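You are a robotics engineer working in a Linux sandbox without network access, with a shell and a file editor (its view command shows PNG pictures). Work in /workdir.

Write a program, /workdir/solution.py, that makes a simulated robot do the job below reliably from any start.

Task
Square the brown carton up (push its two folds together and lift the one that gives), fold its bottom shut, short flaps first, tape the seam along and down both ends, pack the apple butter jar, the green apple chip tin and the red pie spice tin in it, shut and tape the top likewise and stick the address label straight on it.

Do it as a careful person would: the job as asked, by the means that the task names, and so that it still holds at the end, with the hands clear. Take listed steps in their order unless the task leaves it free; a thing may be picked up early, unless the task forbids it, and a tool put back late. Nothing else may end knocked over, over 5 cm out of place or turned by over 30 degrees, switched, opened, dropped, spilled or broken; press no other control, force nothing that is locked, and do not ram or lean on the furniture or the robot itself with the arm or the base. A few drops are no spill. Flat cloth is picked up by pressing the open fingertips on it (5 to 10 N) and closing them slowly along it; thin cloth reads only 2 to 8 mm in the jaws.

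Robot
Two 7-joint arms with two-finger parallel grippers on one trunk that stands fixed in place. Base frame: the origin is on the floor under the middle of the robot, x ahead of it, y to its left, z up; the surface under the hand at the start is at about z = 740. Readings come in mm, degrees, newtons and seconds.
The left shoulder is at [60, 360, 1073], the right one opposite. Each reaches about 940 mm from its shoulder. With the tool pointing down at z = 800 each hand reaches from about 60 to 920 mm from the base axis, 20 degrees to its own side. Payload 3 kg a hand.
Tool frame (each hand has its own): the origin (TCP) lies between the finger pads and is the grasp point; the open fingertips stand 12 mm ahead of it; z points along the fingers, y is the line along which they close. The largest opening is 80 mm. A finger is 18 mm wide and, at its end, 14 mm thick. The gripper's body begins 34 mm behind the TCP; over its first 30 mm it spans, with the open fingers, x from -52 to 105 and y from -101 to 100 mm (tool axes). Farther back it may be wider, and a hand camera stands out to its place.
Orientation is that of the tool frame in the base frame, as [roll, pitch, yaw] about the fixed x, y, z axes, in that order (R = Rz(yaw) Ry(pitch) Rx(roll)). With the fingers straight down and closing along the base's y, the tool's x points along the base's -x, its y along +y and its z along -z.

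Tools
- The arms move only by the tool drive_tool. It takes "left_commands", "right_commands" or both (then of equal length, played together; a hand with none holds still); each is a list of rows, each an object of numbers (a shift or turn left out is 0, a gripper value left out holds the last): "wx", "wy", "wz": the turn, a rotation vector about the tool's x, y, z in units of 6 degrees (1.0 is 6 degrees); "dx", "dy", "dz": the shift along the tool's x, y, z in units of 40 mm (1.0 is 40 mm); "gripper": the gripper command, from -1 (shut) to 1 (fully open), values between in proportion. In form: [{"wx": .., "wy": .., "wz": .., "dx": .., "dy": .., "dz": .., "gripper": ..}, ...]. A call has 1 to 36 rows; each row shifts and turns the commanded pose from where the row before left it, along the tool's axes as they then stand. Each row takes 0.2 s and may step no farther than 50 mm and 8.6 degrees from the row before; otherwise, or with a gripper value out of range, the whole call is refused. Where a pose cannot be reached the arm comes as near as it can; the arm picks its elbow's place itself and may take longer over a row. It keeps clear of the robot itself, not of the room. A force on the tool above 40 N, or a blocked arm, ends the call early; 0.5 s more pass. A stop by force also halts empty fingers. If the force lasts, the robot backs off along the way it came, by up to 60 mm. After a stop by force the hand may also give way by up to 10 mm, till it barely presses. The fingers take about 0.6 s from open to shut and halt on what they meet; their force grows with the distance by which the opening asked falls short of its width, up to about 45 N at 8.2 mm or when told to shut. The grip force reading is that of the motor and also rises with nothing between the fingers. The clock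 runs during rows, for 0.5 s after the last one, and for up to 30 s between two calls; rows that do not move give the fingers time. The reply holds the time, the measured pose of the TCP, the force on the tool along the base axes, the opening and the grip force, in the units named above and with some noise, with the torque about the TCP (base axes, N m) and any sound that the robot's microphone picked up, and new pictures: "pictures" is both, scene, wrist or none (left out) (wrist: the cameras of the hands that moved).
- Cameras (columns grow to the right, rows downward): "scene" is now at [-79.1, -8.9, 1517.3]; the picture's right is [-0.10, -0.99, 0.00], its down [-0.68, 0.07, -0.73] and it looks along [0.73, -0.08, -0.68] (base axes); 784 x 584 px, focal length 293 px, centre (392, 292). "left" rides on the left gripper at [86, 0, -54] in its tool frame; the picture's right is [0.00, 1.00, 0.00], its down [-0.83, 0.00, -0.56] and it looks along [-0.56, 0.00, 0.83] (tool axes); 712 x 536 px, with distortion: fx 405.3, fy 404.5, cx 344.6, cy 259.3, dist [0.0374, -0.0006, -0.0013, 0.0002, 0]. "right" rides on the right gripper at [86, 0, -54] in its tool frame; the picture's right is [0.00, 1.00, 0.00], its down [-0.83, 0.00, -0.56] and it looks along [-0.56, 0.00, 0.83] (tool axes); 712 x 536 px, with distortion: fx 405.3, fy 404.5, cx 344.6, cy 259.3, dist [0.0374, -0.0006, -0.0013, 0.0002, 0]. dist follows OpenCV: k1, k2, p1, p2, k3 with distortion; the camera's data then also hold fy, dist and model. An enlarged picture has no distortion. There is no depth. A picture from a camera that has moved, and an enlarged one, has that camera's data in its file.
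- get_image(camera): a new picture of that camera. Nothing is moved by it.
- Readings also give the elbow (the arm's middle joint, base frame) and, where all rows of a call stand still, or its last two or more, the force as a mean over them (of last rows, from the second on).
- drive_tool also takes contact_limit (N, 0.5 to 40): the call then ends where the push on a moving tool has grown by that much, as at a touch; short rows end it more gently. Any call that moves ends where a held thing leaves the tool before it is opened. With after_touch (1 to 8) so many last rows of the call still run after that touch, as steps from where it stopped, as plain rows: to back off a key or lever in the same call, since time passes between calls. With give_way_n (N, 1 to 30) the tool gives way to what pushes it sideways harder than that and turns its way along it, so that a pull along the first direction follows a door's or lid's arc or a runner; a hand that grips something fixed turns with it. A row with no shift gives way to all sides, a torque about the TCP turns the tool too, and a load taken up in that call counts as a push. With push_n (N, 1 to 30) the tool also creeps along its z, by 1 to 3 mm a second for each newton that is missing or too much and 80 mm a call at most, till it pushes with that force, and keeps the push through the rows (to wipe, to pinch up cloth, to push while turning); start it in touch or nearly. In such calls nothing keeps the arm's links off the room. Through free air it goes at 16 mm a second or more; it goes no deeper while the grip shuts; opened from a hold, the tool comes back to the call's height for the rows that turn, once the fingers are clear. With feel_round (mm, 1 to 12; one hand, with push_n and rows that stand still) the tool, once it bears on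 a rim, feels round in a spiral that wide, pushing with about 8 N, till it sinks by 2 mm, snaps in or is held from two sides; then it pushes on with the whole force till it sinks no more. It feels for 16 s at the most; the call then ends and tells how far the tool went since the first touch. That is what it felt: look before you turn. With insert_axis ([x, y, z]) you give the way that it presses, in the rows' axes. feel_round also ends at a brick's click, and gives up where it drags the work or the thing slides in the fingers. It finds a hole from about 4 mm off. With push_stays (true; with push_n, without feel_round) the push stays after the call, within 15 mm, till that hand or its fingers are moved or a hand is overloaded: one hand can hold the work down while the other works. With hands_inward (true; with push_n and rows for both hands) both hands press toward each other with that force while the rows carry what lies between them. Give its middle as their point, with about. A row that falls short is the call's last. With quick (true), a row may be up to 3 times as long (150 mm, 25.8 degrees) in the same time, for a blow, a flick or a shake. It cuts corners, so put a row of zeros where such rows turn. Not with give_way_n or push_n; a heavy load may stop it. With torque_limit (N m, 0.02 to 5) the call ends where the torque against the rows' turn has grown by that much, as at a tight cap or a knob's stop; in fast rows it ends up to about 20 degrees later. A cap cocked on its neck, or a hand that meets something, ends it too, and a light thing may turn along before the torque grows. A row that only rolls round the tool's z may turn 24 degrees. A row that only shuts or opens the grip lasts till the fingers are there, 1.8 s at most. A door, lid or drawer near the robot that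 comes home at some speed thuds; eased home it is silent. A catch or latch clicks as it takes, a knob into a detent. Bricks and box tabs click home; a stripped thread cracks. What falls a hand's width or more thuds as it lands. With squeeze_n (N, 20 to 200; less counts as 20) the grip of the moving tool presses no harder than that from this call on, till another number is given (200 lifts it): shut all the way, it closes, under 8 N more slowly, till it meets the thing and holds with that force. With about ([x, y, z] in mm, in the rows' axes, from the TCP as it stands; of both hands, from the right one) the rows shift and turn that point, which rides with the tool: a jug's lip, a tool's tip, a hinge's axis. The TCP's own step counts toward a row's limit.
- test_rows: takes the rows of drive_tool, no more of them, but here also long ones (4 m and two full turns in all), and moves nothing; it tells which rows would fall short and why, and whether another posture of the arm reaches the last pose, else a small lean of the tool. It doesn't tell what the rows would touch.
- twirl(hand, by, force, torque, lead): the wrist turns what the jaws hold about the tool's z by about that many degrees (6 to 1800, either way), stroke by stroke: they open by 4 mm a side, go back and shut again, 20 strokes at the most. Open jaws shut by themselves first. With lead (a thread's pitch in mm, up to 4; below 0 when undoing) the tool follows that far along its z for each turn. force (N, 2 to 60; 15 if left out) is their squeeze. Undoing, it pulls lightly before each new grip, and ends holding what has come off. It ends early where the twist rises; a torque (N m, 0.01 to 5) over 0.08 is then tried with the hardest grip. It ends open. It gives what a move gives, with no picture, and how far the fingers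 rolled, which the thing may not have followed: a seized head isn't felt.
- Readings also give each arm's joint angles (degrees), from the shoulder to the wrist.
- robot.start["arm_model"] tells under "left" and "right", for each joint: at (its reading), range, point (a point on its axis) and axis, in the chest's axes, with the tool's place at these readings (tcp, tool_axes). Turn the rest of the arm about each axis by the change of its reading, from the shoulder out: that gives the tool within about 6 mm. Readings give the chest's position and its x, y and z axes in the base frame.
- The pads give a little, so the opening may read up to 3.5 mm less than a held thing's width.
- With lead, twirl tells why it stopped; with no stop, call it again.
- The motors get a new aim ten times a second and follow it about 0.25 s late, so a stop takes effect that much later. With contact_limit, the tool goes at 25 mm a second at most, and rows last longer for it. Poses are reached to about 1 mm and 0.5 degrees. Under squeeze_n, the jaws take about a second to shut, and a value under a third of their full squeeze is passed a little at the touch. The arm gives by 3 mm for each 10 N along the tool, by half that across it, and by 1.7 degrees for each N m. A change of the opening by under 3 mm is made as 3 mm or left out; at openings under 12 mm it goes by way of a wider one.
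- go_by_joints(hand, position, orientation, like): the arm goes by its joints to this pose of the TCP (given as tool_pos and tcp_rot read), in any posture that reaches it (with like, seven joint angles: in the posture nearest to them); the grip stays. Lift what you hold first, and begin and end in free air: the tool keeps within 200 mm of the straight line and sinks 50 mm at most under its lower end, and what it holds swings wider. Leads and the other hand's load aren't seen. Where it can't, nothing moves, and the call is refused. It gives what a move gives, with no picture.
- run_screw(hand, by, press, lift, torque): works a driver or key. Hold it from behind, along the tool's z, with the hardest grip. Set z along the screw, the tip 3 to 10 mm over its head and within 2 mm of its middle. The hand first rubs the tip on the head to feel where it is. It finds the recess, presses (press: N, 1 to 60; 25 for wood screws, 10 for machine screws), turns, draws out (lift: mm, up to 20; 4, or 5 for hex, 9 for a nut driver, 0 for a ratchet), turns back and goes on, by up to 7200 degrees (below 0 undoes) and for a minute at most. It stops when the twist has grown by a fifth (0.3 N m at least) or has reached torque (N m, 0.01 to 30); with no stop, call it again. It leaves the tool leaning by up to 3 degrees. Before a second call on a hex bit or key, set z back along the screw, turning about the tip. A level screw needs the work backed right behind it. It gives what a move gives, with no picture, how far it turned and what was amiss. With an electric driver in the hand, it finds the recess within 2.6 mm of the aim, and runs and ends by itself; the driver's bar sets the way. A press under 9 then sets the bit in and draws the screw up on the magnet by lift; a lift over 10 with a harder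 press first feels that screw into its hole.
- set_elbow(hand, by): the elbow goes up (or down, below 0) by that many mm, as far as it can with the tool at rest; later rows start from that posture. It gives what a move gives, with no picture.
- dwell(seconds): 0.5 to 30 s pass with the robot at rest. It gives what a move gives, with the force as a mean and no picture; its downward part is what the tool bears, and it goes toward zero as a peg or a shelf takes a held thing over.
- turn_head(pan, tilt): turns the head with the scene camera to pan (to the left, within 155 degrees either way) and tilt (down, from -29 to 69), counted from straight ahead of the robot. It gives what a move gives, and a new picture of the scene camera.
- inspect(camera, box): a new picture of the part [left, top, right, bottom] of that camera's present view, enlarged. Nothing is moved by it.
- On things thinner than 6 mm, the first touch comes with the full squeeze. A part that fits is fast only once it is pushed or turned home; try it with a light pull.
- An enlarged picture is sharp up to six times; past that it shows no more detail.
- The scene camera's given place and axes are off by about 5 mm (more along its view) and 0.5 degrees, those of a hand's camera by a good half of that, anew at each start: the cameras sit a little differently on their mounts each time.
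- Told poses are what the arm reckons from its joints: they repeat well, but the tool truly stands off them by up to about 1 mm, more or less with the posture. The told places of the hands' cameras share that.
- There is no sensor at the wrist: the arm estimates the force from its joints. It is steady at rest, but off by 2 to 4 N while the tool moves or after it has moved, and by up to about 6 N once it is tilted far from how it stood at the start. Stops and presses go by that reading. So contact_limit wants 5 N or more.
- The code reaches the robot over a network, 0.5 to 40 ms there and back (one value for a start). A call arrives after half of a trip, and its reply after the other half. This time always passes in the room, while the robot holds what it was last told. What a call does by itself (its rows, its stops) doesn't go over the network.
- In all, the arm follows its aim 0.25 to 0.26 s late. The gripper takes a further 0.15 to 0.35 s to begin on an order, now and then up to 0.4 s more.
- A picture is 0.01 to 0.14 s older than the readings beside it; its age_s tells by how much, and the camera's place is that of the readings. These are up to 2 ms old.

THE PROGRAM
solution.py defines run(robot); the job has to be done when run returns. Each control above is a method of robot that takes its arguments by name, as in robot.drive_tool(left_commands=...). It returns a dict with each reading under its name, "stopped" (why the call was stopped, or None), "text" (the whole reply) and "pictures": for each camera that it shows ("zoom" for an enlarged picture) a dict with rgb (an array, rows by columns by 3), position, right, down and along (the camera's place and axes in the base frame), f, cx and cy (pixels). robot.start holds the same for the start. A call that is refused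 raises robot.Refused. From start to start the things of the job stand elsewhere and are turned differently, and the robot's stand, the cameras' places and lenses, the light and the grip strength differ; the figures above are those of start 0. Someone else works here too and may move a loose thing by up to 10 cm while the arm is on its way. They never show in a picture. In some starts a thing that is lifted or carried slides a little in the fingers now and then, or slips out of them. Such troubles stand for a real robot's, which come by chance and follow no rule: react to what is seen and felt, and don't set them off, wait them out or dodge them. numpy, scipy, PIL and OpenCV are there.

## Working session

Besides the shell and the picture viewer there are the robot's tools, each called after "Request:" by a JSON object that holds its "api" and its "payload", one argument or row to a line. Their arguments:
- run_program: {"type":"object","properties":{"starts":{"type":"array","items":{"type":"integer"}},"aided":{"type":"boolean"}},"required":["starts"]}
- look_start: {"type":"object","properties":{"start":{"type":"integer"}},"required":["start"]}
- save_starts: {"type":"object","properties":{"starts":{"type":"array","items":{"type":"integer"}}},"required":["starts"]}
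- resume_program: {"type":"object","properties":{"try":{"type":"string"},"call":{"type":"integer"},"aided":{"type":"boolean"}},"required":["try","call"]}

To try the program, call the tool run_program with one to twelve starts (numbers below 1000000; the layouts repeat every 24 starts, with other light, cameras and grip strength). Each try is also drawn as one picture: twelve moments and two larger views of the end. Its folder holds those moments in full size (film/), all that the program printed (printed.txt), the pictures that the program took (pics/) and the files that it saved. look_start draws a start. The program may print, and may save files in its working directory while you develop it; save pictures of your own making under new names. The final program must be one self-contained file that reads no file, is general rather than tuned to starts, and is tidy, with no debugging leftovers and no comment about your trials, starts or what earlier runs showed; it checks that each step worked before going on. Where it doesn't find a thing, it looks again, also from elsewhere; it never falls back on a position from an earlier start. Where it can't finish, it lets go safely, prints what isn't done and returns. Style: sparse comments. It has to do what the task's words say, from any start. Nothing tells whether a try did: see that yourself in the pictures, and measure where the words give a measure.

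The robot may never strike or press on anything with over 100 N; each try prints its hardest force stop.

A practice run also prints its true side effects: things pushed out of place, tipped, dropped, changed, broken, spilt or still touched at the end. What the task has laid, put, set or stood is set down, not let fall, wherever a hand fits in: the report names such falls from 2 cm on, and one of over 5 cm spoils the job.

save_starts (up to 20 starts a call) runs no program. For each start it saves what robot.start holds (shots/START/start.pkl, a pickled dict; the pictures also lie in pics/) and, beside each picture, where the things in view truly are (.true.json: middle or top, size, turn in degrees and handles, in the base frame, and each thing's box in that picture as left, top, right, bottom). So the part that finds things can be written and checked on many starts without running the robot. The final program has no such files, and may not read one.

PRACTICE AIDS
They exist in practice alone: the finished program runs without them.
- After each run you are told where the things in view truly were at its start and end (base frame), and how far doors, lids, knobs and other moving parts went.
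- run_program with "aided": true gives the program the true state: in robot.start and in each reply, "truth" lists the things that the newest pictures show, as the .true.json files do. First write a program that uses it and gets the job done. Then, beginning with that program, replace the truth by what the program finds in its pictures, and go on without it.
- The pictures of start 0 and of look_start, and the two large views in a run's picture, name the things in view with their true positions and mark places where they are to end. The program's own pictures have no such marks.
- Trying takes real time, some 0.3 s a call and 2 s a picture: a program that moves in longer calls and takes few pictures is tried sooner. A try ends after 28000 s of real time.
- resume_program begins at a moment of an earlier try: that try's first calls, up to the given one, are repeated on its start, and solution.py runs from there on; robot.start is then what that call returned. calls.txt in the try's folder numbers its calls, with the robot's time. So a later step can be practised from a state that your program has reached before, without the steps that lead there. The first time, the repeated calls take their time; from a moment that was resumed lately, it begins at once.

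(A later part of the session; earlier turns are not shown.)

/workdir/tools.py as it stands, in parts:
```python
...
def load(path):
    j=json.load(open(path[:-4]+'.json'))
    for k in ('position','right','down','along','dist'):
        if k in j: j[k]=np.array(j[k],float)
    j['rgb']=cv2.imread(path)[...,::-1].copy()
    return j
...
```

```bash
cd /workdir; cat dev/base.py; cat dev/dbg.py; cat dev/s1.py; ls runs
```

```text
import math
import numpy as np
import cv2
from scipy.spatial.transform import Rotation as Rot

X, Y, Z = np.eye(3)
HANDS = ('left', 'right')


def V(*a):
    return np.array(a, float)


def unit(v):
    v = np.asarray(v, float)
    return v / np.linalg.norm(v)


def rot(axis, deg):
    return Rot.from_rotvec(unit(axis) * math.radians(deg)).as_matrix()


def pose(p=(0, 0, 0), R=None):
    T = np.eye(4)
    T[:3, 3] = p
    if R is not None:
        T[:3, :3] = R
    return T


def inv(T):
    return pose(-T[:3, :3].T @ T[:3, 3], T[:3, :3].T)


def at(T, p):
    return np.asarray(p, float) @ T[:3, :3].T + T[:3, 3]


def shifted(T, d):
    return pose(T[:3, 3] + d, T[:3, :3])


def turned(T, point, axis, deg):
    R = rot(axis, deg)
    return pose(point + R @ (T[:3, 3] - point), R @ T[:3, :3])


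def aim(z, x):
    """Tool axes with the fingers along z and the camera side as near to x as can be."""
    z = unit(z)
    x = unit(x - np.dot(x, z) * z)
    return np.column_stack([x, np.cross(z, x), z])


def gap(A, B):
    return (np.linalg.norm(A[:3, 3] - B[:3, 3]),
            math.degrees(Rot.from_matrix(A[:3, :3].T @ B[:3, :3]).magnitude()))


def between(A, B, t):
    w = Rot.from_matrix(A[:3, :3].T @ B[:3, :3]).as_rotvec()
    return pose(A[:3, 3] + t * (B[:3, 3] - A[:3, 3]), A[:3, :3] @ Rot.from_rotvec(w * t).as_matrix())


def jaw(mm):
    return float(np.clip(mm / 40 - 1, -1, 1))


class Arms:
    def __init__(self, robot):
        self.robot = robot
        self.last = robot.start
        self.aimed = {h: self.pose(h) for h in HANDS}

    def pose(self, h):
        return pose(self.last[h + '_tool_pos'], Rot.from_euler('xyz', self.last[h + '_tcp_rot'], degrees=True).as_matrix())

    def force(self, h):
        return V(*self.last[h + '_force'])

    def opening(self, h):
        return self.last[h + '_opening']

    def joints(self, h):
        return V(*self.last[h + '_joint angles'])

    def call(self, name, **kw):
        self.last = getattr(self.robot, name)(**kw)
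        return self.last

    def move(self, left=None, right=None, step=40, turn=8, grip=None, wait=0, **kw):
        """Takes one or both hands through lists of poses, together."""
        ways = {h: [w] if isinstance(w, np.ndarray) else list(w) for h, w in zip(HANDS, (left, right)) if w is not None}
        grip = grip or {}
        for h in grip:
            ways.setdefault(h, [])
        legs = max(len(w) for w in ways.values())
        now = {h: self.aimed[h] for h in ways}
        rows = {h: [] for h in ways}
        for i in range(legs):
            goal = {h: w[i] if i < len(w) else now[h] for h, w in ways.items()}
            n = max(max(d / step, a / turn) for d, a in (gap(now[h], goal[h]) for h in ways))
            n = max(1, math.ceil(n - 1e-6))
            for h in ways:
                prev = now[h]
                for k in range(1, n + 1):
                    nxt = between(now[h], goal[h], k / n)
                    D = inv(prev) @ nxt
                    w = Rot.from_matrix(D[:3, :3]).as_rotvec(degrees=True) / 6
                    rows[h].append(dict(zip(('dx', 'dy', 'dz', 'wx', 'wy', 'wz'), map(float, [*D[:3, 3] / 40, *w]))))
                    prev = nxt
                now[h] = goal[h]
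        for h in ways:
            rows[h] += [{'dx': 0.0} for _ in range(max(wait, 0 if legs else 1))]
            if h in grip:
                rows[h][0]['gripper'] = jaw(grip[h])
        total = len(next(iter(rows.values())))
        for i in range(0, total, 36):
            r = self.call('drive_tool', **{h + '_commands': rows[h][i:i + 36] for h in ways}, **kw)
            if r['stopped']:
                break
        for h in ways:
            self.aimed[h] = self.pose(h) if r['stopped'] else now[h]
        return r

    def go(self, h, way, grip=None, **kw):
        return self.move(**{h: way}, grip=None if grip is None else {h: grip}, **kw)

np.set_printoptions(precision=1, suppress=True, linewidth=200)
def st(A, tag='', hands=HANDS):
    r = A.last
    s = f"[{r['time_s']:.1f}] {tag}"
    for h in hands:
        s += f" |{h[0]} p" + ','.join(f'{v:.1f}' for v in r[h+'_tool_pos']) + ' F' + ','.join(f'{v:.1f}' for v in r[h+'_force']) + f" o{r[h+'_opening']:.0f} g{r[h+'_grasp_force']:.0f}"
    if r['stopped']: s += f" STOP {r['stopped']}"
    extra = [l for l in r['text'].split('\n') if not l.startswith(('time_s','left_','right_','left joints','right joints','chest','head'))]
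    print(s, *[x[:150] for x in extra])
def truth(r):
    return {t['name']: t for t in r.get('truth', [])}
def look_pose(campos, target, up):
    """tool pose whose camera sits at campos and looks at target; up = picture up"""
    a = unit(target - campos); d = -unit(up - np.dot(up, a) * a); r = np.cross(d, a)
    C = np.column_stack([r, d, a])
    Ct = np.column_stack([[0, 1, 0], unit([-.828, 0, -.561]), unit([-.561, 0, .828])])
    R = C @ Ct.T
    return pose(campos - R @ V(86, 0, -54), R)
def save(name, img):
    cv2.imwrite(name, np.ascontiguousarray(img[..., ::-1]))
def proj(p, P):
    d = np.array(P, float) - p['position']; z = d @ p['along']
    return p['cx'] + p['f'] * (d @ p['right']) / z, p['cy'] + p['f'] * (d @ p['down']) / z
def zoom(A, P, s, name=None, cam='scene'):
    p = A.scene if cam == 'scene' else A.robot.get_image(camera=cam)['pictures'][cam]
    u, v = proj(p, P)
    z = A.robot.inspect(camera=cam, box=[u - s, v - s * .745, u + s, v + s * .745])
    if name: save(name + '.png', z['pictures']['zoom']['rgb'])
    return z
SEEN = {}
def angles(A, pic='scene'):
    r = A.robot.get_image(camera=pic)
    t = truth(r); SEEN.update(t)
    s = ' '.join(f"{n[13:].replace(' flap','').replace('bottom','B').replace('top','T')}={v['now']}" for n, v in sorted(t.items()) if 'now' in v and (abs(v['now']) > 0.9) and 'back wall' not in n)
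    c = t.get('brown carton')
    print('    ', s, c and (c['centre'], c['yaw'], c['tilt']))
    return t
def mean_force(A, tag='', hands=HANDS):
    A.call('dwell', seconds=.5); st(A, tag, hands)

_move = Arms.move
def _logged(self, *a, **k):
    r = _move(self, *a, **k)
    if r['stopped'] and 'contact_limit' not in k: print('   !! stopped:', r['stopped'][:160])
    elif 'short' in r['text'] or 'reach' in r['text']: print('   !! text:', [l for l in r['text'].split('\n') if 'short' in l or 'reach' in l][0][:200])
    return r
Arms.move = _logged

TABLE = 740
def sin(d): return math.sin(math.radians(d))
def cos(d): return math.cos(math.radians(d))
def head(az): return V(cos(az), sin(az), 0)
def flat(p, z=TABLE): return V(p[0], p[1], z)
def down(az): return aim(-Z, head(az))
HOME = {'left': pose(V(450, 450, 1050), down(180)), 'right': pose(V(450, -450, 1050), down(180))}

def park(A, p, height, q):
    z = TABLE + height - 18
    T, U = pose(flat(p, z), down(180)), pose(flat(q, z + 1), down(180))
    A.go('left', [shifted(T, 120 * Z), shifted(T, 40 * Z)], grip=80)
    A.go('left', T, step=15)
    A.move(grip={'left': 0}, wait=2)
    A.go('left', [shifted(T, 100 * Z), shifted(U, 100 * Z), shifted(U, 15 * Z)], step=30)
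    A.go('left', U, step=5)
    A.move(grip={'left': 80}, wait=1)
    A.go('left', shifted(U, 120 * Z))

def drag(A, m, yaw, m2, yaw2):
    T = pose(flat(m, 751 + 12), down(yaw - 90))
    A.go('left', [shifted(T, 120 * Z), shifted(T, 10 * Z)], grip=80)
    A.go('left', shifted(T, -10 * Z), step=2, contact_limit=6); st(A, 'drag touch', ['left'])
    z = A.pose('left')[2, 3] - 3
    A.go('left', pose(flat(m, z), down(yaw - 90)), step=2); mean_force(A, 'press', ['left'])
    A.go('left', pose(flat(m2, z), down(yaw2 - 90)), step=12, turn=4); mean_force(A, 'dragged', ['left'])
    A.go('left', shifted(A.aimed['left'], 120 * Z))

def square(A, c, e):
    f = np.cross(Z, e)
    def tip(u, z, tilt, side, back=0):
        R = aim(rot(f, side * tilt) @ -Z, side * e)
        return pose(c + u * e + z * Z - R @ V(-9, 0, 12 - back), R)
    def u_of(h): return (at(A.pose(h), V(-9, 0, 12)) - c) @ e
    A.move(tip(-114, 130, 0, -1), tip(254, 130, 0, 1), grip={'left': 45, 'right': 45})
    A.move(tip(-114, 15, 0, -1), tip(254, 15, 0, 1), step=30)
    A.move(tip(-114, 1, 0, -1), tip(254, 1, 0, 1), step=6); mean_force(A, 'low')
    f0 = (A.force('left') - A.force('right')) @ -e / 2
    s = 12
    for _ in range(8):
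        A.move(tip(-114 + s, 1, 0, -1), tip(254 - s, 1, 0, 1), step=3, wait=2)
        F = (A.force('left') - A.force('right')) @ -e / 2 - f0
        st(A, f'squeeze {s:.1f} {F:.1f}')
        if F > 30: break
        s += min(8, (33 - F) * .42)
    ul, ur = u_of('left'), u_of('right'); print(ul, ur)
    give = s - 14 + (240 - ur) if False else ((-114 + s) - ul + ur - (254 - s)) / 2
    print('give', give)
    def span(p): return 140 * cos(p) + 4 * sin(p) - 140
    def pair(p, pre, hl=1, tl=0, lean=0, dz=0):
        tau = math.degrees(math.asin((hl - 1) / 200))
        zr = max(1, 140 * sin(p) + 3 + dz - 7 * cos(lean)) + 7 * cos(lean)
        L = tip(ul - span(p) + 200 * (1 - cos(tau)) + pre, hl, tl, -1)
        R = tip(ur - pre, zr, -lean, 1, 7)
        return L, R
    for legs in ([(6, give), (10, give), (14, give * .8), (20, give * .45)], [(30, 4), (40, 3), (48, 3)],
                 [(54, 3, 8, 14, 8), (62, 3, 15, 27, 18)], [(72, 2, 24, 38, 28), (80, 2, 26, 40, 35), (87, 2, 26, 40, 35)]):
        P = [pair(*l) for l in legs]
        A.move([p[0] for p in P], [p[1] for p in P], step=5, turn=3); mean_force(A, str(legs[-1])); angles(A)
    zoom(A, c + 150 * e + 50 * Z, 90, 'q0')
    A.move(right=pair(87, 2, 26, 40, 35, -3)[1], step=2); mean_force(A, 'press')
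    L = A.aimed['left']
    A.move(left=[shifted(L, -14 * e), shifted(L, -30 * e)], step=3); mean_force(A, 'left off'); angles(A)
    A.move(left=[shifted(L, -60 * e + 150 * Z), HOME['left']])
    hinge = ur - 140 * cos(87) - 4 + 140 + span(87) - 0
    hinge = ur - 4 - 140 * cos(87)
    def top(p, dz, lean): return tip(hinge + 140 * cos(p) + 2, 140 * sin(p) + 3 + dz, -lean, 1, 7)
    for legs in ([(95, -3, 35), (105, -1, 35)], [(115, 0, 35), (125, 0, 35)], [(132, 0, 35), (138, 0, 35)]):
        A.move(right=[top(*l) for l in legs], step=5); mean_force(A, str(legs[-1]), ['right']); angles(A)
    zoom(A, c + 150 * e + 50 * Z, 90, 'q1')
    A.move(right=[top(p, 0, 35) for p in (125, 110, 95)] + [top(80, 15, 35), top(80, 80, 20)], step=8); angles(A)

def run(robot):
    A = Arms(robot)
    A.move(HOME['left'], HOME['right'])
    A.scene = robot.get_image(camera='scene')['pictures']['scene']
    t = angles(A)
    park(A, t['red pie spice tin']['centre'], 55, V(800, 510, 0))
    park(A, t['apple butter jar']['centre'], 66, V(700, 560, 0))
    c = V(*t['brown carton']['centre']); yaw = t['brown carton']['yaw']
    drag(A, c + 70 * head(yaw), yaw, V(610, -180 + 135 + 170, 0), -90)
    A.move(HOME['left'])
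    t = angles(A)['brown carton']
    square(A, flat(t['centre']), head(t['yaw']))
    zoom(A, V(610, 50, 800), 90, 'q2')
003_start2
004_start3
005_start3
006_start22
007_start22
008_start22
009_start22
010_start22
011_start22
012_start22
013_start3
```

```bash
cd /workdir; head -c 5000 runs/013_start3/printed.txt; echo; cat tools.py; cat kin.py; cat mont.py; ls shots/3 shots/3/pics
```

```text
      ([680.0, 110.0, 742.0], -90.0, 0)
[33.1] drag touch |l p680.3,40.8,764.7 F-0.7,0.0,1.6 o80 g0 STOP stopped in row 6 (left hand): the force on the tool changed by as much as was asked; the commanded pose now lies on the row's line, as far along as the tool got stopped in row 6 (left hand): the force on the tool changed by as much as was asked; the commanded pose now lies on the row's line, as far along as th
[35.0] press |l p681.1,39.8,764.6 F-0.7,1.0,5.5 o80 g0
[38.5] dragged |l p610.4,123.7,764.0 F2.0,-2.0,6.1 o80 g0
     left wall=2.0 ([636.0, 174.0, 742.0], -98.0, 0)
   !! stopped: stopped in row 2 (right hand): the force on the tool passed its limit at 40 N (the readings are from after the stop); the commanded pose is now the measured one
[50.1] low |l p652.4,296.0,765.4 F-1.1,0.4,0.2 o45 g0 |r p599.7,-86.8,765.7 F-0.8,-2.0,1.4 o45 g0 stops so far: 1, the hardest at 40 N
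[52.2] squeeze 12.0 -0.1 |l p651.6,283.8,753.2 F-1.1,0.6,0.1 o45 g0 |r p601.3,-73.9,752.9 F1.7,-2.0,1.4 o45 g0 stops so far: 1, the hardest at 40 N
[53.7] squeeze 20.0 12.4 |l p651.2,282.4,753.6 F0.0,13.0,0.4 o45 g1 |r p602.4,-72.6,752.7 F-2.2,-14.1,5.4 o45 g0 stops so far: 1, the hardest at 40 N
[55.2] squeeze 28.0 29.1 |l p651.4,282.7,753.7 F2.6,27.5,2.5 o45 g0 |r p603.1,-72.2,752.6 F-8.4,-32.1,11.5 o45 g0 stops so far: 1, the hardest at 40 N
[56.4] squeeze 29.6 33.0 |l p651.0,282.8,753.7 F4.7,30.7,1.1 o45 g0 |r p603.2,-72.2,752.6 F-9.7,-36.2,11.7 o45 g0 stops so far: 1, the hardest at 40 N
-101.03968249450784 239.60080467019299
give 15.954885772048414
[60.1] (20, np.float64(7.179698597421786)) |l p650.2,276.1,753.4 F0.4,15.6,-1.6 o45 g0 |r p602.5,-70.3,795.7 F-2.1,-14.4,3.3 o45 g0 stops so far: 1, the hardest at 40 N
     left wall=22.1 right wall=22.1 ([636.0, 167.0, 742.0], -98.0, 0)
[64.2] (48, 3) |l p644.9,239.2,753.4 F0.5,6.6,-1.1 o45 g0 |r p602.0,-70.7,851.5 F-0.4,-6.0,2.6 o45 g0 stops so far: 1, the hardest at 40 N
     left wall=50.2 right wall=50.2 ([630.0, 128.0, 742.0], -98.0, 0)
[67.8] (62, 3, 15, 27, 18) |l p641.4,214.2,761.5 F0.2,1.9,-0.8 o45 g1 |r p602.2,-67.2,873.9 F-1.5,-5.2,1.5 o45 g0 stops so far: 1, the hardest at 40 N
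     left wall=69.1 right wall=69.1 ([626.0, 101.0, 749.0], -98.0, 4)
[71.9] (87, 2, 26, 40, 35) |l p633.6,157.5,769.3 F0.3,2.5,0.3 o45 g1 |r p602.0,-65.7,891.5 F0.6,-3.6,1.2 o45 g0 stops so far: 1, the hardest at 40 N
     left wall=96.3 right wall=96.3 ([618.0, 44.0, 755.0], -98.0, 7)
[73.9] press |l p633.6,157.5,769.3 F0.4,2.3,0.5 o45 g0 |r p602.2,-64.3,890.2 F-0.6,-3.6,4.1 o45 g0 stops so far: 1, the hardest at 40 N
[77.6] left off |l p637.8,187.1,769.4 F-0.6,-1.2,0.3 o45 g0 |r p602.1,-64.9,889.5 F-0.7,-3.8,1.5 o45 g0 stops so far: 1, the hardest at 40 N
     left wall=83.6 right wall=83.6 ([622.0, 72.0, 753.0], -98.0, 7)
[85.6] (105, -1, 35) |r p607.9,-21.9,886.6 F0.4,-0.2,2.1 o45 g0 stops so far: 1, the hardest at 40 N
     left wall=42.6 right wall=42.6 ([634.0, 152.0, 742.0], -98.0, 0)
[89.2] (125, 0, 35) |r p613.8,22.0,866.2 F-0.6,-3.8,1.1 o45 g0 stops so far: 1, the hardest at 40 N
     left wall=42.6 right wall=42.6 ([634.0, 152.0, 742.0], -98.0, 0)
[92.1] (138, 0, 35) |r p617.4,44.9,845.4 F0.4,-2.5,2.3 o45 g0 stops so far: 1, the hardest at 40 N
     left wall=36.2 right wall=36.2 ([634.0, 167.0, 742.0], -97.0, 0)
     left wall=36.2 right wall=36.2 ([634.0, 167.0, 742.0], -97.0, 0)

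import json, numpy as np, cv2, glob, os
def load(path):
    j=json.load(open(path[:-4]+'.json'))
    for k in ('position','right','down','along','dist'):
        if k in j: j[k]=np.array(j[k],float)
    j['rgb']=cv2.imread(path)[...,::-1].copy()
    return j
def project(p,P):
    d=np.asarray(P,float)-p['position']; z=d@p['along']; x=d@p['right']/z; y=d@p['down']/z
    if 'dist' in p:
        k1,k2,p1,p2,k3=p['dist']; r2=x*x+y*y; s=1+k1*r2+k2*r2*r2+k3*r2**3
        x,y=x*s+2*p1*x*y+p2*(r2+2*x*x), y*s+p1*(r2+2*y*y)+2*p2*x*y
    return np.stack([p['cx']+p['f']*x,p['cy']+p.get('fy',p['f'])*y],-1)
def ray(p,uv):
    uv=np.asarray(uv,float)
    x=(uv[...,0]-p['cx'])/p['f']; y=(uv[...,1]-p['cy'])/p.get('fy',p['f'])
    if 'dist' in p:
        k1,k2,p1,p2,k3=p['dist']; x0,y0=x,y
        for _ in range(6):
            r2=x*x+y*y; s=1+k1*r2+k2*r2*r2+k3*r2**3
            x,y=(x0-2*p1*x*y-p2*(r2+2*x*x))/s,(y0-p1*(r2+2*y*y)-2*p2*x*y)/s
    return x[...,None]*p['right']+y[...,None]*p['down']+p['along']
def onz(p,uv,z):
    d=ray(p,uv); return p['position']+d*((z-p['position'][2])/d[...,2])[...,None]
def tri(obs):
    A=np.zeros((3,3)); b=np.zeros(3)
    for p,uv in obs:
        d=ray(p,uv); d/=np.linalg.norm(d); M=np.eye(3)-np.outer(d,d); A+=M; b+=M@p['position']
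    P=np.linalg.solve(A,b)
    return P,[np.linalg.norm(project(p,P)-uv) for p,uv in obs]
def ortho(p,O,u,v,ur,vr,s,grid=10):
    U,Vv=np.meshgrid(np.arange(ur[0],ur[1],1/s),np.arange(vr[1],vr[0],-1/s))
    P=np.asarray(O,float)+U[...,None]*np.asarray(u)+Vv[...,None]*np.asarray(v)
    m=project(p,P).astype(np.float32)
    im=cv2.remap(p['rgb'],m[...,0],m[...,1],cv2.INTER_CUBIC).copy()
    if grid:
        o=im.copy()
        for a in range(int(np.ceil(ur[0]/grid))*grid,ur[1],grid):
            x=int((a-ur[0])*s); cv2.line(o,(x,0),(x,im.shape[0]),(0,255,255),1)
            if a%(2*grid)==0: cv2.putText(im,str(a),(x+1,10),0,.35,(255,255,0)); cv2.putText(o,str(a),(x+1,10),0,.35,(255,255,0))
        for a in range(int(np.ceil(vr[0]/grid))*grid,vr[1],grid):
            y=int((vr[1]-a)*s); cv2.line(o,(0,y),(im.shape[1],y),(0,255,255),1)
            if a%(2*grid)==0: cv2.putText(im,str(a),(1,y-1),0,.35,(255,255,0)); cv2.putText(o,str(a),(1,y-1),0,.35,(255,255,0))
        im=cv2.addWeighted(im,.78,o,.22,0)
    return im
def save(n,im): cv2.imwrite(n,np.ascontiguousarray(im[...,::-1]))
import sys, pickle
sys.path.insert(0,'/workdir/dev')
from base import *
M=pickle.load(open('/workdir/shots/0/start.pkl','rb'))['arm_model']
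def rod(a,t):
    K=np.array([[0,-a[2],a[1]],[a[2],0,-a[0]],[-a[1],a[0],0]]); return np.eye(3)+math.sin(t)*K+(1-math.cos(t))*K@K
class Kin:
    def __init__(s,h):
        m=M[h]; s.at=V(*m['at']); s.lo,s.hi=np.array(m['range']).T; s.p=np.array(m['point'])+V(0,0,1073); s.a=[unit(a) for a in m['axis']]
        R=np.array(m['tool_axes']).T; s.T=pose(V(*m['tcp'])+V(0,0,1073),Rot.from_matrix(R).as_matrix())
    def fk(s,q):
        R=np.eye(3); t=np.zeros(3); P=[];Ax=[]
        for i in range(7):
            P.append(R@s.p[i]+t); Ax.append(R@s.a[i])
            Ri=rod(s.a[i],math.radians(q[i]-s.at[i])); t=R@(s.p[i]-Ri@s.p[i])+t; R=R@Ri
        return pose(t,R)@s.T,np.array(P),np.array(Ax)
    def ik(s,T,q0,n=80,margin=4):
        q=np.array(q0,float); mid=(s.lo+s.hi)/2; half=(s.hi-s.lo)/2
        for k in range(n):
            F,P,Ax=s.fk(q); e=np.r_[T[:3,3]-F[:3,3],300*Rot.from_matrix(T[:3,:3]@F[:3,:3].T).as_rotvec()]
            if np.linalg.norm(e)<.3 and k>8: break
            J=np.vstack([np.cross(Ax,F[:3,3]-P).T,300*Ax.T])*math.pi/180
            x=(q-mid)/half; W=np.diag(1/(1+30*x**10))
            Jp=W@J.T@np.linalg.inv(J@W@J.T+.02*np.eye(6))
            dq=Jp@e+(np.eye(7)-Jp@J)@(-4*x**5*(k<n-15))
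            dq*=min(1,15/np.abs(dq).max()); q=np.clip(q+dq,s.lo+margin,s.hi-margin)
        F,P,_=s.fk(q)
        d,a=gap(F,T)
        return q,d+5*a,P
    def path(s,Ts,q=None,show=True,tag=''):
        q=s.at.copy() if q is None else q; cur=s.fk(q)[0]
        for i,T in enumerate(Ts):
            d,a=gap(cur,T); n=int(max(d/80,a/20))+1
            for k in range(1,n+1): q,err,P=s.ik(between(cur,T,k/n),q)
            cur=T
            if show: print(tag,i,'q',np.round(q).astype(int),'err %.0f'%err,'margin %.0f'%np.minimum(q-s.lo,s.hi-q).min(),'reach %.0f'%np.linalg.norm(P[4]-P[0]),'elbow',P[3].astype(int),'wrist',P[4].astype(int))
        return q
K={h:Kin(h) for h in HANDS}
import sys
from PIL import Image, ImageDraw
import os
# usage: mont.py out cols width files...
out,cols,w=sys.argv[1],int(sys.argv[2]),int(sys.argv[3]); fs=sys.argv[4:]
h=int(w*.75); rows=(len(fs)+cols-1)//cols
im=Image.new('RGB',(cols*w,rows*h))
for i,f in enumerate(fs):
    a=Image.open(f).convert('RGB'); s=min(w/a.width,h/a.height); a=a.resize((int(a.width*s),int(a.height*s)),Image.LANCZOS)
    ImageDraw.Draw(a).text((3,3),os.path.basename(f)[:-4],fill=(255,255,0))
    im.paste(a,((i%cols)*w,(i//cols)*h))
im.save(out)
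shots/3:
pics
start.pkl

shots/3/pics:
000_left.json
000_left.png
000_left.true.json
000_right.json
000_right.png
000_right.true.json
000_scene.json
000_scene.png
000_scene.true.json
```

```bash
cd /workdir; ls runs/013_start3 runs/013_start3/film; cat runs/013_start3/calls.txt | tail -5; python -c "
import json
for t in json.load(open('shots/3/pics/000_scene.true.json')): print(t)
" | head -40
```

```text
runs/013_start3:
calls.txt
film
film.png
pics
printed.txt
q0.png
q1.png
q2.png
solution.py

runs/013_start3/film:
00_0s.png
01_2s.png
02_20s.png
03_31s.png
04_43s.png
05_54s.png
06_60s.png
07_72s.png
08_78s.png
09_86s.png
10_98s.png
11_98s.png
62 92.1 s get_image
63 92.2 s inspect
64 98.1 s drive_tool
65 98.1 s get_image
66 98.2 s inspect
time_s
things
```

View /workdir/start0/pics/000_scene.png

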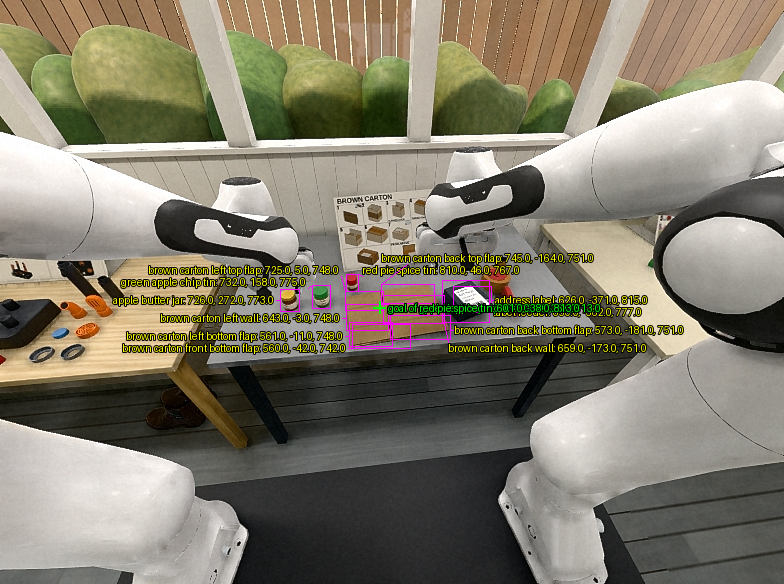

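```bash
cd /workdir; python -c "
import json
for t in json.load(open('shots/3/pics/000_scene.true.json'))['things']: print(t)
" | cut -c1-420 | head -40
```

```text
{'name': 'brown carton', 'centre': [680.0, 110.0, 742.0], 'size': [200.0, 101.0, 4.0], 'yaw': -90.0, 'tilt': 0, 'foot_top_z': [740.0, 743.0]}
{'name': 'apple butter jar', 'centre': [656.0, 328.0, 773.0], 'size': [52.0, 52.0, 66.0], 'yaw': -22.0, 'tilt': 0, 'foot_top_z': [740.0, 806.0], 'box': [291, 284, 314, 314]}
{'name': 'brown carton inside', 'top': [635.0, 110.0, 813.0], 'size': [188.0, 128.0], 'yaw': -90.0}
{'name': 'green apple chip tin', 'centre': [789.0, 412.0, 775.0], 'size': [54.0, 54.0, 70.0], 'yaw': -95.0, 'tilt': 0, 'foot_top_z': [740.0, 810.0], 'box': [275, 250, 298, 280]}
{'name': 'red pie spice tin', 'centre': [800.0, 318.0, 767.0], 'size': [44.0, 44.0, 55.0], 'yaw': -48.0, 'tilt': 0, 'foot_top_z': [740.0, 795.0], 'box': [311, 255, 327, 278]}
{'name': 'address label', 'centre': [600.0, -240.0, 815.0], 'size': [76.0, 114.0, 0.0], 'yaw': -90.0, 'tilt': 0, 'foot_top_z': [814.0, 816.0], 'box': [507, 302, 546, 339]}
{'name': 'label feeder', 'centre': [626.0, -240.0, 777.0], 'size': [120.0, 118.0, 75.0], 'yaw': -90.0, 'tilt': 0, 'foot_top_z': [740.0, 815.0], 'box': [492, 294, 552, 349]}
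{'name': 'brown carton right bottom flap', 'centre': [598.0, -60.0, 744.0], 'handles': [[570.0, -38.0, 743.0]], 'moves': 'turns', 'axis': [0.0, 1.0, -0.03], 'pivot': [633.0, -60.0, 744.0], 'now': -0.0, 'shut_open': [90.0, 0.0]}
{'name': 'brown carton back bottom flap', 'centre': [594.0, -30.0, 751.0], 'handles': [[566.0, -62.0, 751.0]], 'moves': 'turns', 'axis': [0.0, -1.0, 0.0], 'pivot': [629.0, -30.0, 751.0], 'now': 0.0, 'shut_open': [90.0, 0.0], 'box': [396, 319, 475, 347]}
{'name': 'brown carton right wall', 'centre': [680.0, -60.0, 744.0], 'moves': 'turns', 'axis': [-1.0, 0.0, 0.0], 'pivot': [680.0, 10.0, 743.0], 'now': 2.0, 'shut_open': [90.0, 0.0]}
{'name': 'brown carton back wall', 'centre': [680.0, -30.0, 751.0], 'moves': 'turns', 'axis': [-1.0, 0.0, 0.0], 'pivot': [680.0, -130.0, 749.0], 'now': 178.0, 'shut_open': [90.0, 0.0], 'box': [397, 292, 475, 326]}
{'name': 'brown carton right top flap', 'centre': [762.0, -60.0, 744.0], 'handles': [[790.0, -60.0, 744.0]], 'moves': 'turns', 'axis': [0.0, -1.0, 0.03], 'pivot': [727.0, -60.0, 744.0], 'now': -0.0, 'shut_open': [90.0, 0.0]}
{'name': 'brown carton back top flap', 'centre': [766.0, -30.0, 751.0], 'handles': [[794.0, -30.0, 751.0]], 'moves': 'turns', 'axis': [0.0, 1.0, 0.0], 'pivot': [731.0, -30.0, 751.0], 'now': 0.0, 'shut_open': [90.0, 0.0], 'box': [402, 276, 472, 297]}
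{'name': 'red tape gun', 'centre': [729.0, -376.0, 769.0], 'size': [307.0, 125.0, 58.0], 'yaw': 10.0, 'tilt': 0, 'foot_top_z': [740.0, 798.0], 'handles': [[640.0, -409.0, 769.0]], 'box': [535, 256, 603, 348]}
{'name': 'brown carton front bottom flap', 'centre': [594.0, 110.0, 742.0], 'handles': [[566.0, 142.0, 742.0]], 'moves': 'turns', 'axis': [0.0, 1.0, 0.0], 'pivot': [629.0, 110.0, 742.0], 'now': 0.0, 'shut_open': [90.0, 0.0], 'box': [341, 321, 418, 345]}
{'name': 'brown carton left bottom flap', 'centre': [598.0, 140.0, 748.0], 'handles': [[570.0, 118.0, 749.0]], 'moves': 'turns', 'axis': [0.0, -1.0, 0.03], 'pivot': [633.0, 140.0, 748.0], 'now': 0.0, 'shut_open': [90.0, 0.0], 'box': [341, 315, 396, 339]}
```

View /workdir/runs/013_start3/film.png

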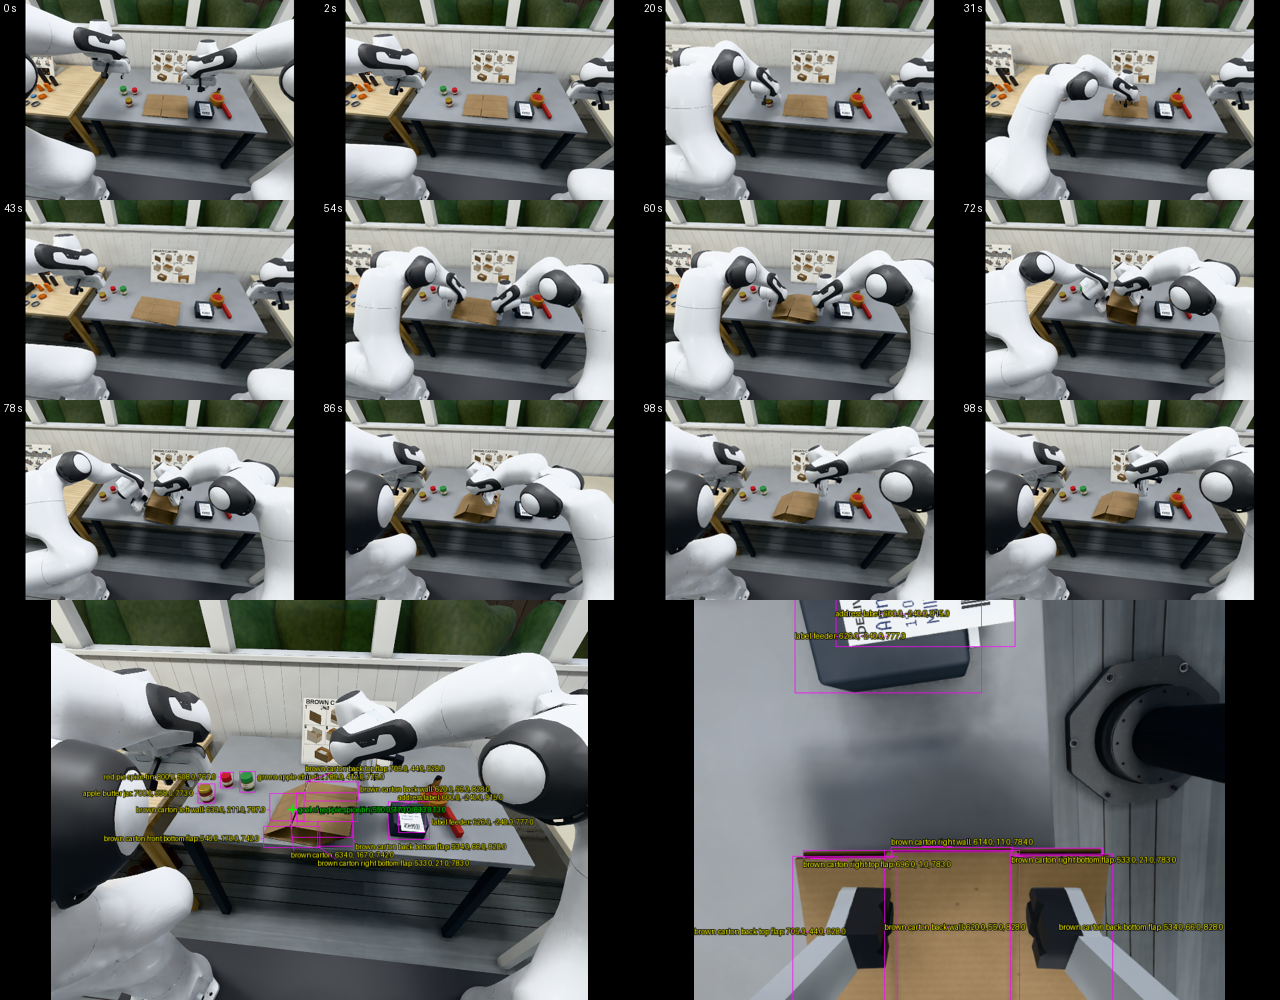

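```bash
cd /workdir; python - <<'E'
import json,glob
for s in range(24):
    T={}
    for f in glob.glob(f'shots/{s}/pics/*.true.json'):
        for t in json.load(open(f))['things']: T[t['name']]=t
    def g(n,y=False):
        for k,t in T.items():
            if k==n or (n in k and 'carton' not in k and n!='brown carton'):
                return '%4d,%4d'%tuple(t['centre'][:2])+(',%4d'%t['yaw'] if y else '')
        return '   ?,   ?'+(',   ?' if y else '')
    print('%2d'%s,'C',g('brown carton',1),'J',g('jar'),'G',g('chip'),'R',g('spice'),'F',g('feeder',1),'Gun',g('gun',1),[k for k in T if not any(w in k for w in('carton','jar','tin','label','gun'))])
E
grep -v '^ ' runs/012_start22/printed.txt | cut -c1-150 | tail -12
```

```text
 0 C  646, -33, -85 J  726, 272 G  732, 158 R  810,  46 F  650,-362, -71 Gun    ?,   ?,   ? []
 1 C  730, -40, -90 J  653, 194 G  687, 276 R  719, 100 F  676,-390, -90 Gun    ?,   ?,   ? []
 2 C  658,  51, -65 J  588, 221 G  638, 328 R  732, 236 F  698,-269, -77 Gun    ?,   ?,   ? ['leaflet']
 3 C  680, 110, -90 J  656, 328 G  789, 412 R  800, 318 F  626,-240, -90 Gun  729,-376,  10 []
 4 C  699, -10, -98 J  664, 163 G  726, 317 R  747, 179 F  672,-314, -94 Gun    ?,   ?,   ? []
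 5 C    ?,   ?,   ? J  683, 303 G  787, 392 R  829, 176 F  626,-240, -90 Gun    ?,   ?,   ? []
 6 C  648,  80, -72 J  591, 297 G  807, 351 R  728, 383 F  566,-266,-107 Gun  722,-434, -12 []
 7 C  697, 163, -79 J  721, 322 G  851, 395 R  554, 312 F  605,-166, -86 Gun    ?,   ?,   ? []
 8 C  676,  35, -95 J  713, 202 G  920, 117 R  721, 314 F  730,-290, -91 Gun    ?,   ?,   ? []
 9 C  608,   5, -96 J  306, -37 G  480, 324 R  359, 152 F  355,-338,-113 Gun  539,-530,   4 []
10 C  628,  76, -72 J  694, 417 G  684, 279 R  550, 255 F  713,-274,-108 Gun    ?,   ?,   ? []
11 C  587,  50, -84 J  793, 208 G  754, 305 R  669, 246 F  619,-271, -93 Gun  724,-464,  13 []
12 C  638, -40, -92 J  512, 133 G  830,  49 R  670, 158 F  644,-362,-117 Gun    ?,   ?,   ? []
13 C  658,  21,-103 J  680, 214 G  592, 303 R  771, 303 F  652,-307,-109 Gun    ?,   ?,   ? []
14 C  629, 117, -88 J  591, 453 G  558, 290 R  730, 287 F  567,-217, -95 Gun    ?,   ?,   ? []
15 C  666, -47,-100 J  575, 115 G  836, 120 R  704, 114 F  618,-381, -98 Gun    ?,   ?,   ? []
16 C  711, 101, -84 J  846, 228 G  938, 204 R  683, 299 F  725,-251, -91 Gun    ?,   ?,   ? []
17 C  636,  -3, -76 J  648, 185 G  756, 235 R  729, 315 F  600,-328, -79 Gun  713,-513,   7 []
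18 C  653,  60,-101 J  633, 248 G  718, 233 R  753, 317 F  592,-325,-101 Gun    ?,   ?,   ? []
19 C  669,  -2, -99 J  646, 189 G  734, 291 R  800, 183 F  698,-326, -75 Gun  702,-503, -11 []
20 C  708,  52, -86 J  609, 210 G  803, 371 R  904,  62 F  799,-274, -71 Gun  777,-448,  -3 []
21 C  723,  56,-106 J  641, 225 G  636, 363 R  826, 273 F  729,-266,-115 Gun    ?,   ?,   ? []
22 C  587, 181, -88 J  789, 324 G  836, 224 R  604, 394 F  746,-194, -84 Gun    ?,   ?,   ? ['leaflet']
23 C  709,  43, -78 J  865, 303 G  765, 343 R  555, 189 F  658,-300, -89 Gun    ?,   ?,   ? []
[82.4] tilt |l p586.9,247.4,756.8 F-2.6,12.1,-0.4 o45 g0 |r p599.0,-75.9,849.8 F-0.3,-9.7,7.5 o45 g0
[85.2] 55 |l p587.1,247.2,756.8 F-1.5,10.9,-1.1 o45 g0 |r p598.4,-55.7,868.4 F0.7,-9.3,10.3 o45 g0
[88.0] 65 |l p587.1,247.0,756.8 F-1.5,10.8,-1.2 o45 g0 |r p597.6,-32.5,882.1 F0.3,-6.6,9.2 o45 g0
[90.9] 75 |l p587.0,247.0,756.8 F-1.0,10.8,-1.1 o45 g0 |r p596.8,-8.2,891.9 F-1.0,-7.4,13.5 o45 g0
[93.0] press |l p587.0,247.3,757.0 F-1.2,11.5,-0.8 o45 g0 |r p596.8,-5.3,892.4 F-1.7,-11.2,22.6 o45 g0
[95.8] left off |l p585.4,263.7,756.8 F-0.3,2.6,1.8 o45 g0 |r p596.9,-3.2,892.8 F0.5,-6.7,22.0 o45 g0
[100.9] 85 |r p595.9,18.8,896.9 F1.7,-3.5,21.9 o45 g0
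[103.5] 95 |r p594.7,45.8,897.9 F2.3,0.0,22.0 o45 g0
[106.7] 110 |r p593.3,82.9,890.1 F2.6,5.7,19.7 o45 g0
[108.7] 122 |r p591.0,84.0,878.2 F-0.6,0.9,5.7 o45 g0
[110.5] 134 |r p591.0,84.0,878.2 F-0.4,0.7,5.6 o45 g0
[116.7] released |l p585.7,273.9,956.3 F0.7,3.6,1.6 o45 g0 |r p597.7,-72.5,935.2 F0.4,-0.2,0.8 o45 g0
```

```bash
cd /workdir; ls v | head -80; python - <<'E'
import pickle
M=pickle.load(open('shots/0/start.pkl','rb'))['arm_model']
for h in M: print(h,M[h])
E
```

```text
a.png
b.png
m0.png
m1.png
left {'at': [12.31, -8.88, 5.8, 137.89, 1.16, 50.98, 17.32], 'range': [[-164.0, 164.0], [-99.0, 99.0], [-164.0, 164.0], [6.0, 174.0], [-164.0, 164.0], [-33.0, 179.0], [-209.0, 119.0]], 'point': [[60.0, 360.0, 0.0], [60.0, 360.0, 0.0], [12.4, 370.4, 312.2], [89.8, 345.0, 324.9], [423.6, 239.2, 147.0], [423.6, 239.2, 147.0], [507.6, 213.0, 40.0]], 'axis': [[0.0, 0.0, -1.0], [0.2131, 0.977, 0.0], [0.1508, -0.0329, -0.988], [0.3096, 0.9508, 0.0156], [-0.7414, 0.2311, 0.63], [0.2974, 0.9547, -0.0002], [0.0005, 0.0, 1.0]], 'slides': [False, False, False, False, False, False, False], 'tcp': [507.6, 213.0, -60.0], 'tool_axes': [[-1.0, -0.0004, 0.0005], [-0.0003, 1.0, 0.0], [-0.0005, 0.0, -1.0]]}
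right {'at': [7.79, -10.65, 6.55, 133.37, 1.46, 57.19, 13.48], 'range': [[-164.0, 164.0], [-99.0, 99.0], [-164.0, 164.0], [6.0, 174.0], [-164.0, 164.0], [-33.0, 179.0], [-209.0, 119.0]], 'point': [[60.0, -360.0, 0.0], [60.0, -360.0, 0.0], [2.2, -367.9, 310.6], [80.7, -347.7, 325.7], [437.6, -260.2, 187.1], [437.6, -260.2, 187.1], [523.3, -239.7, 80.2]], 'axis': [[0.0, 0.0, 1.0], [-0.1356, 0.9908, 0.0], [-0.1831, -0.025, 0.9828], [-0.2457, 0.9691, -0.0211], [0.8177, 0.1955, -0.5415], [-0.2323, 0.9726, 0.0004], [0.0004, 0.0005, -1.0]], 'slides': [False, False, False, False, False, False, False], 'tcp': [523.3, -239.6, -19.8], 'tool_axes': [[-1.0, 0.0007, -0.0004], [0.0007, 1.0, 0.0005], [0.0004, 0.0005, -1.0]]}
```

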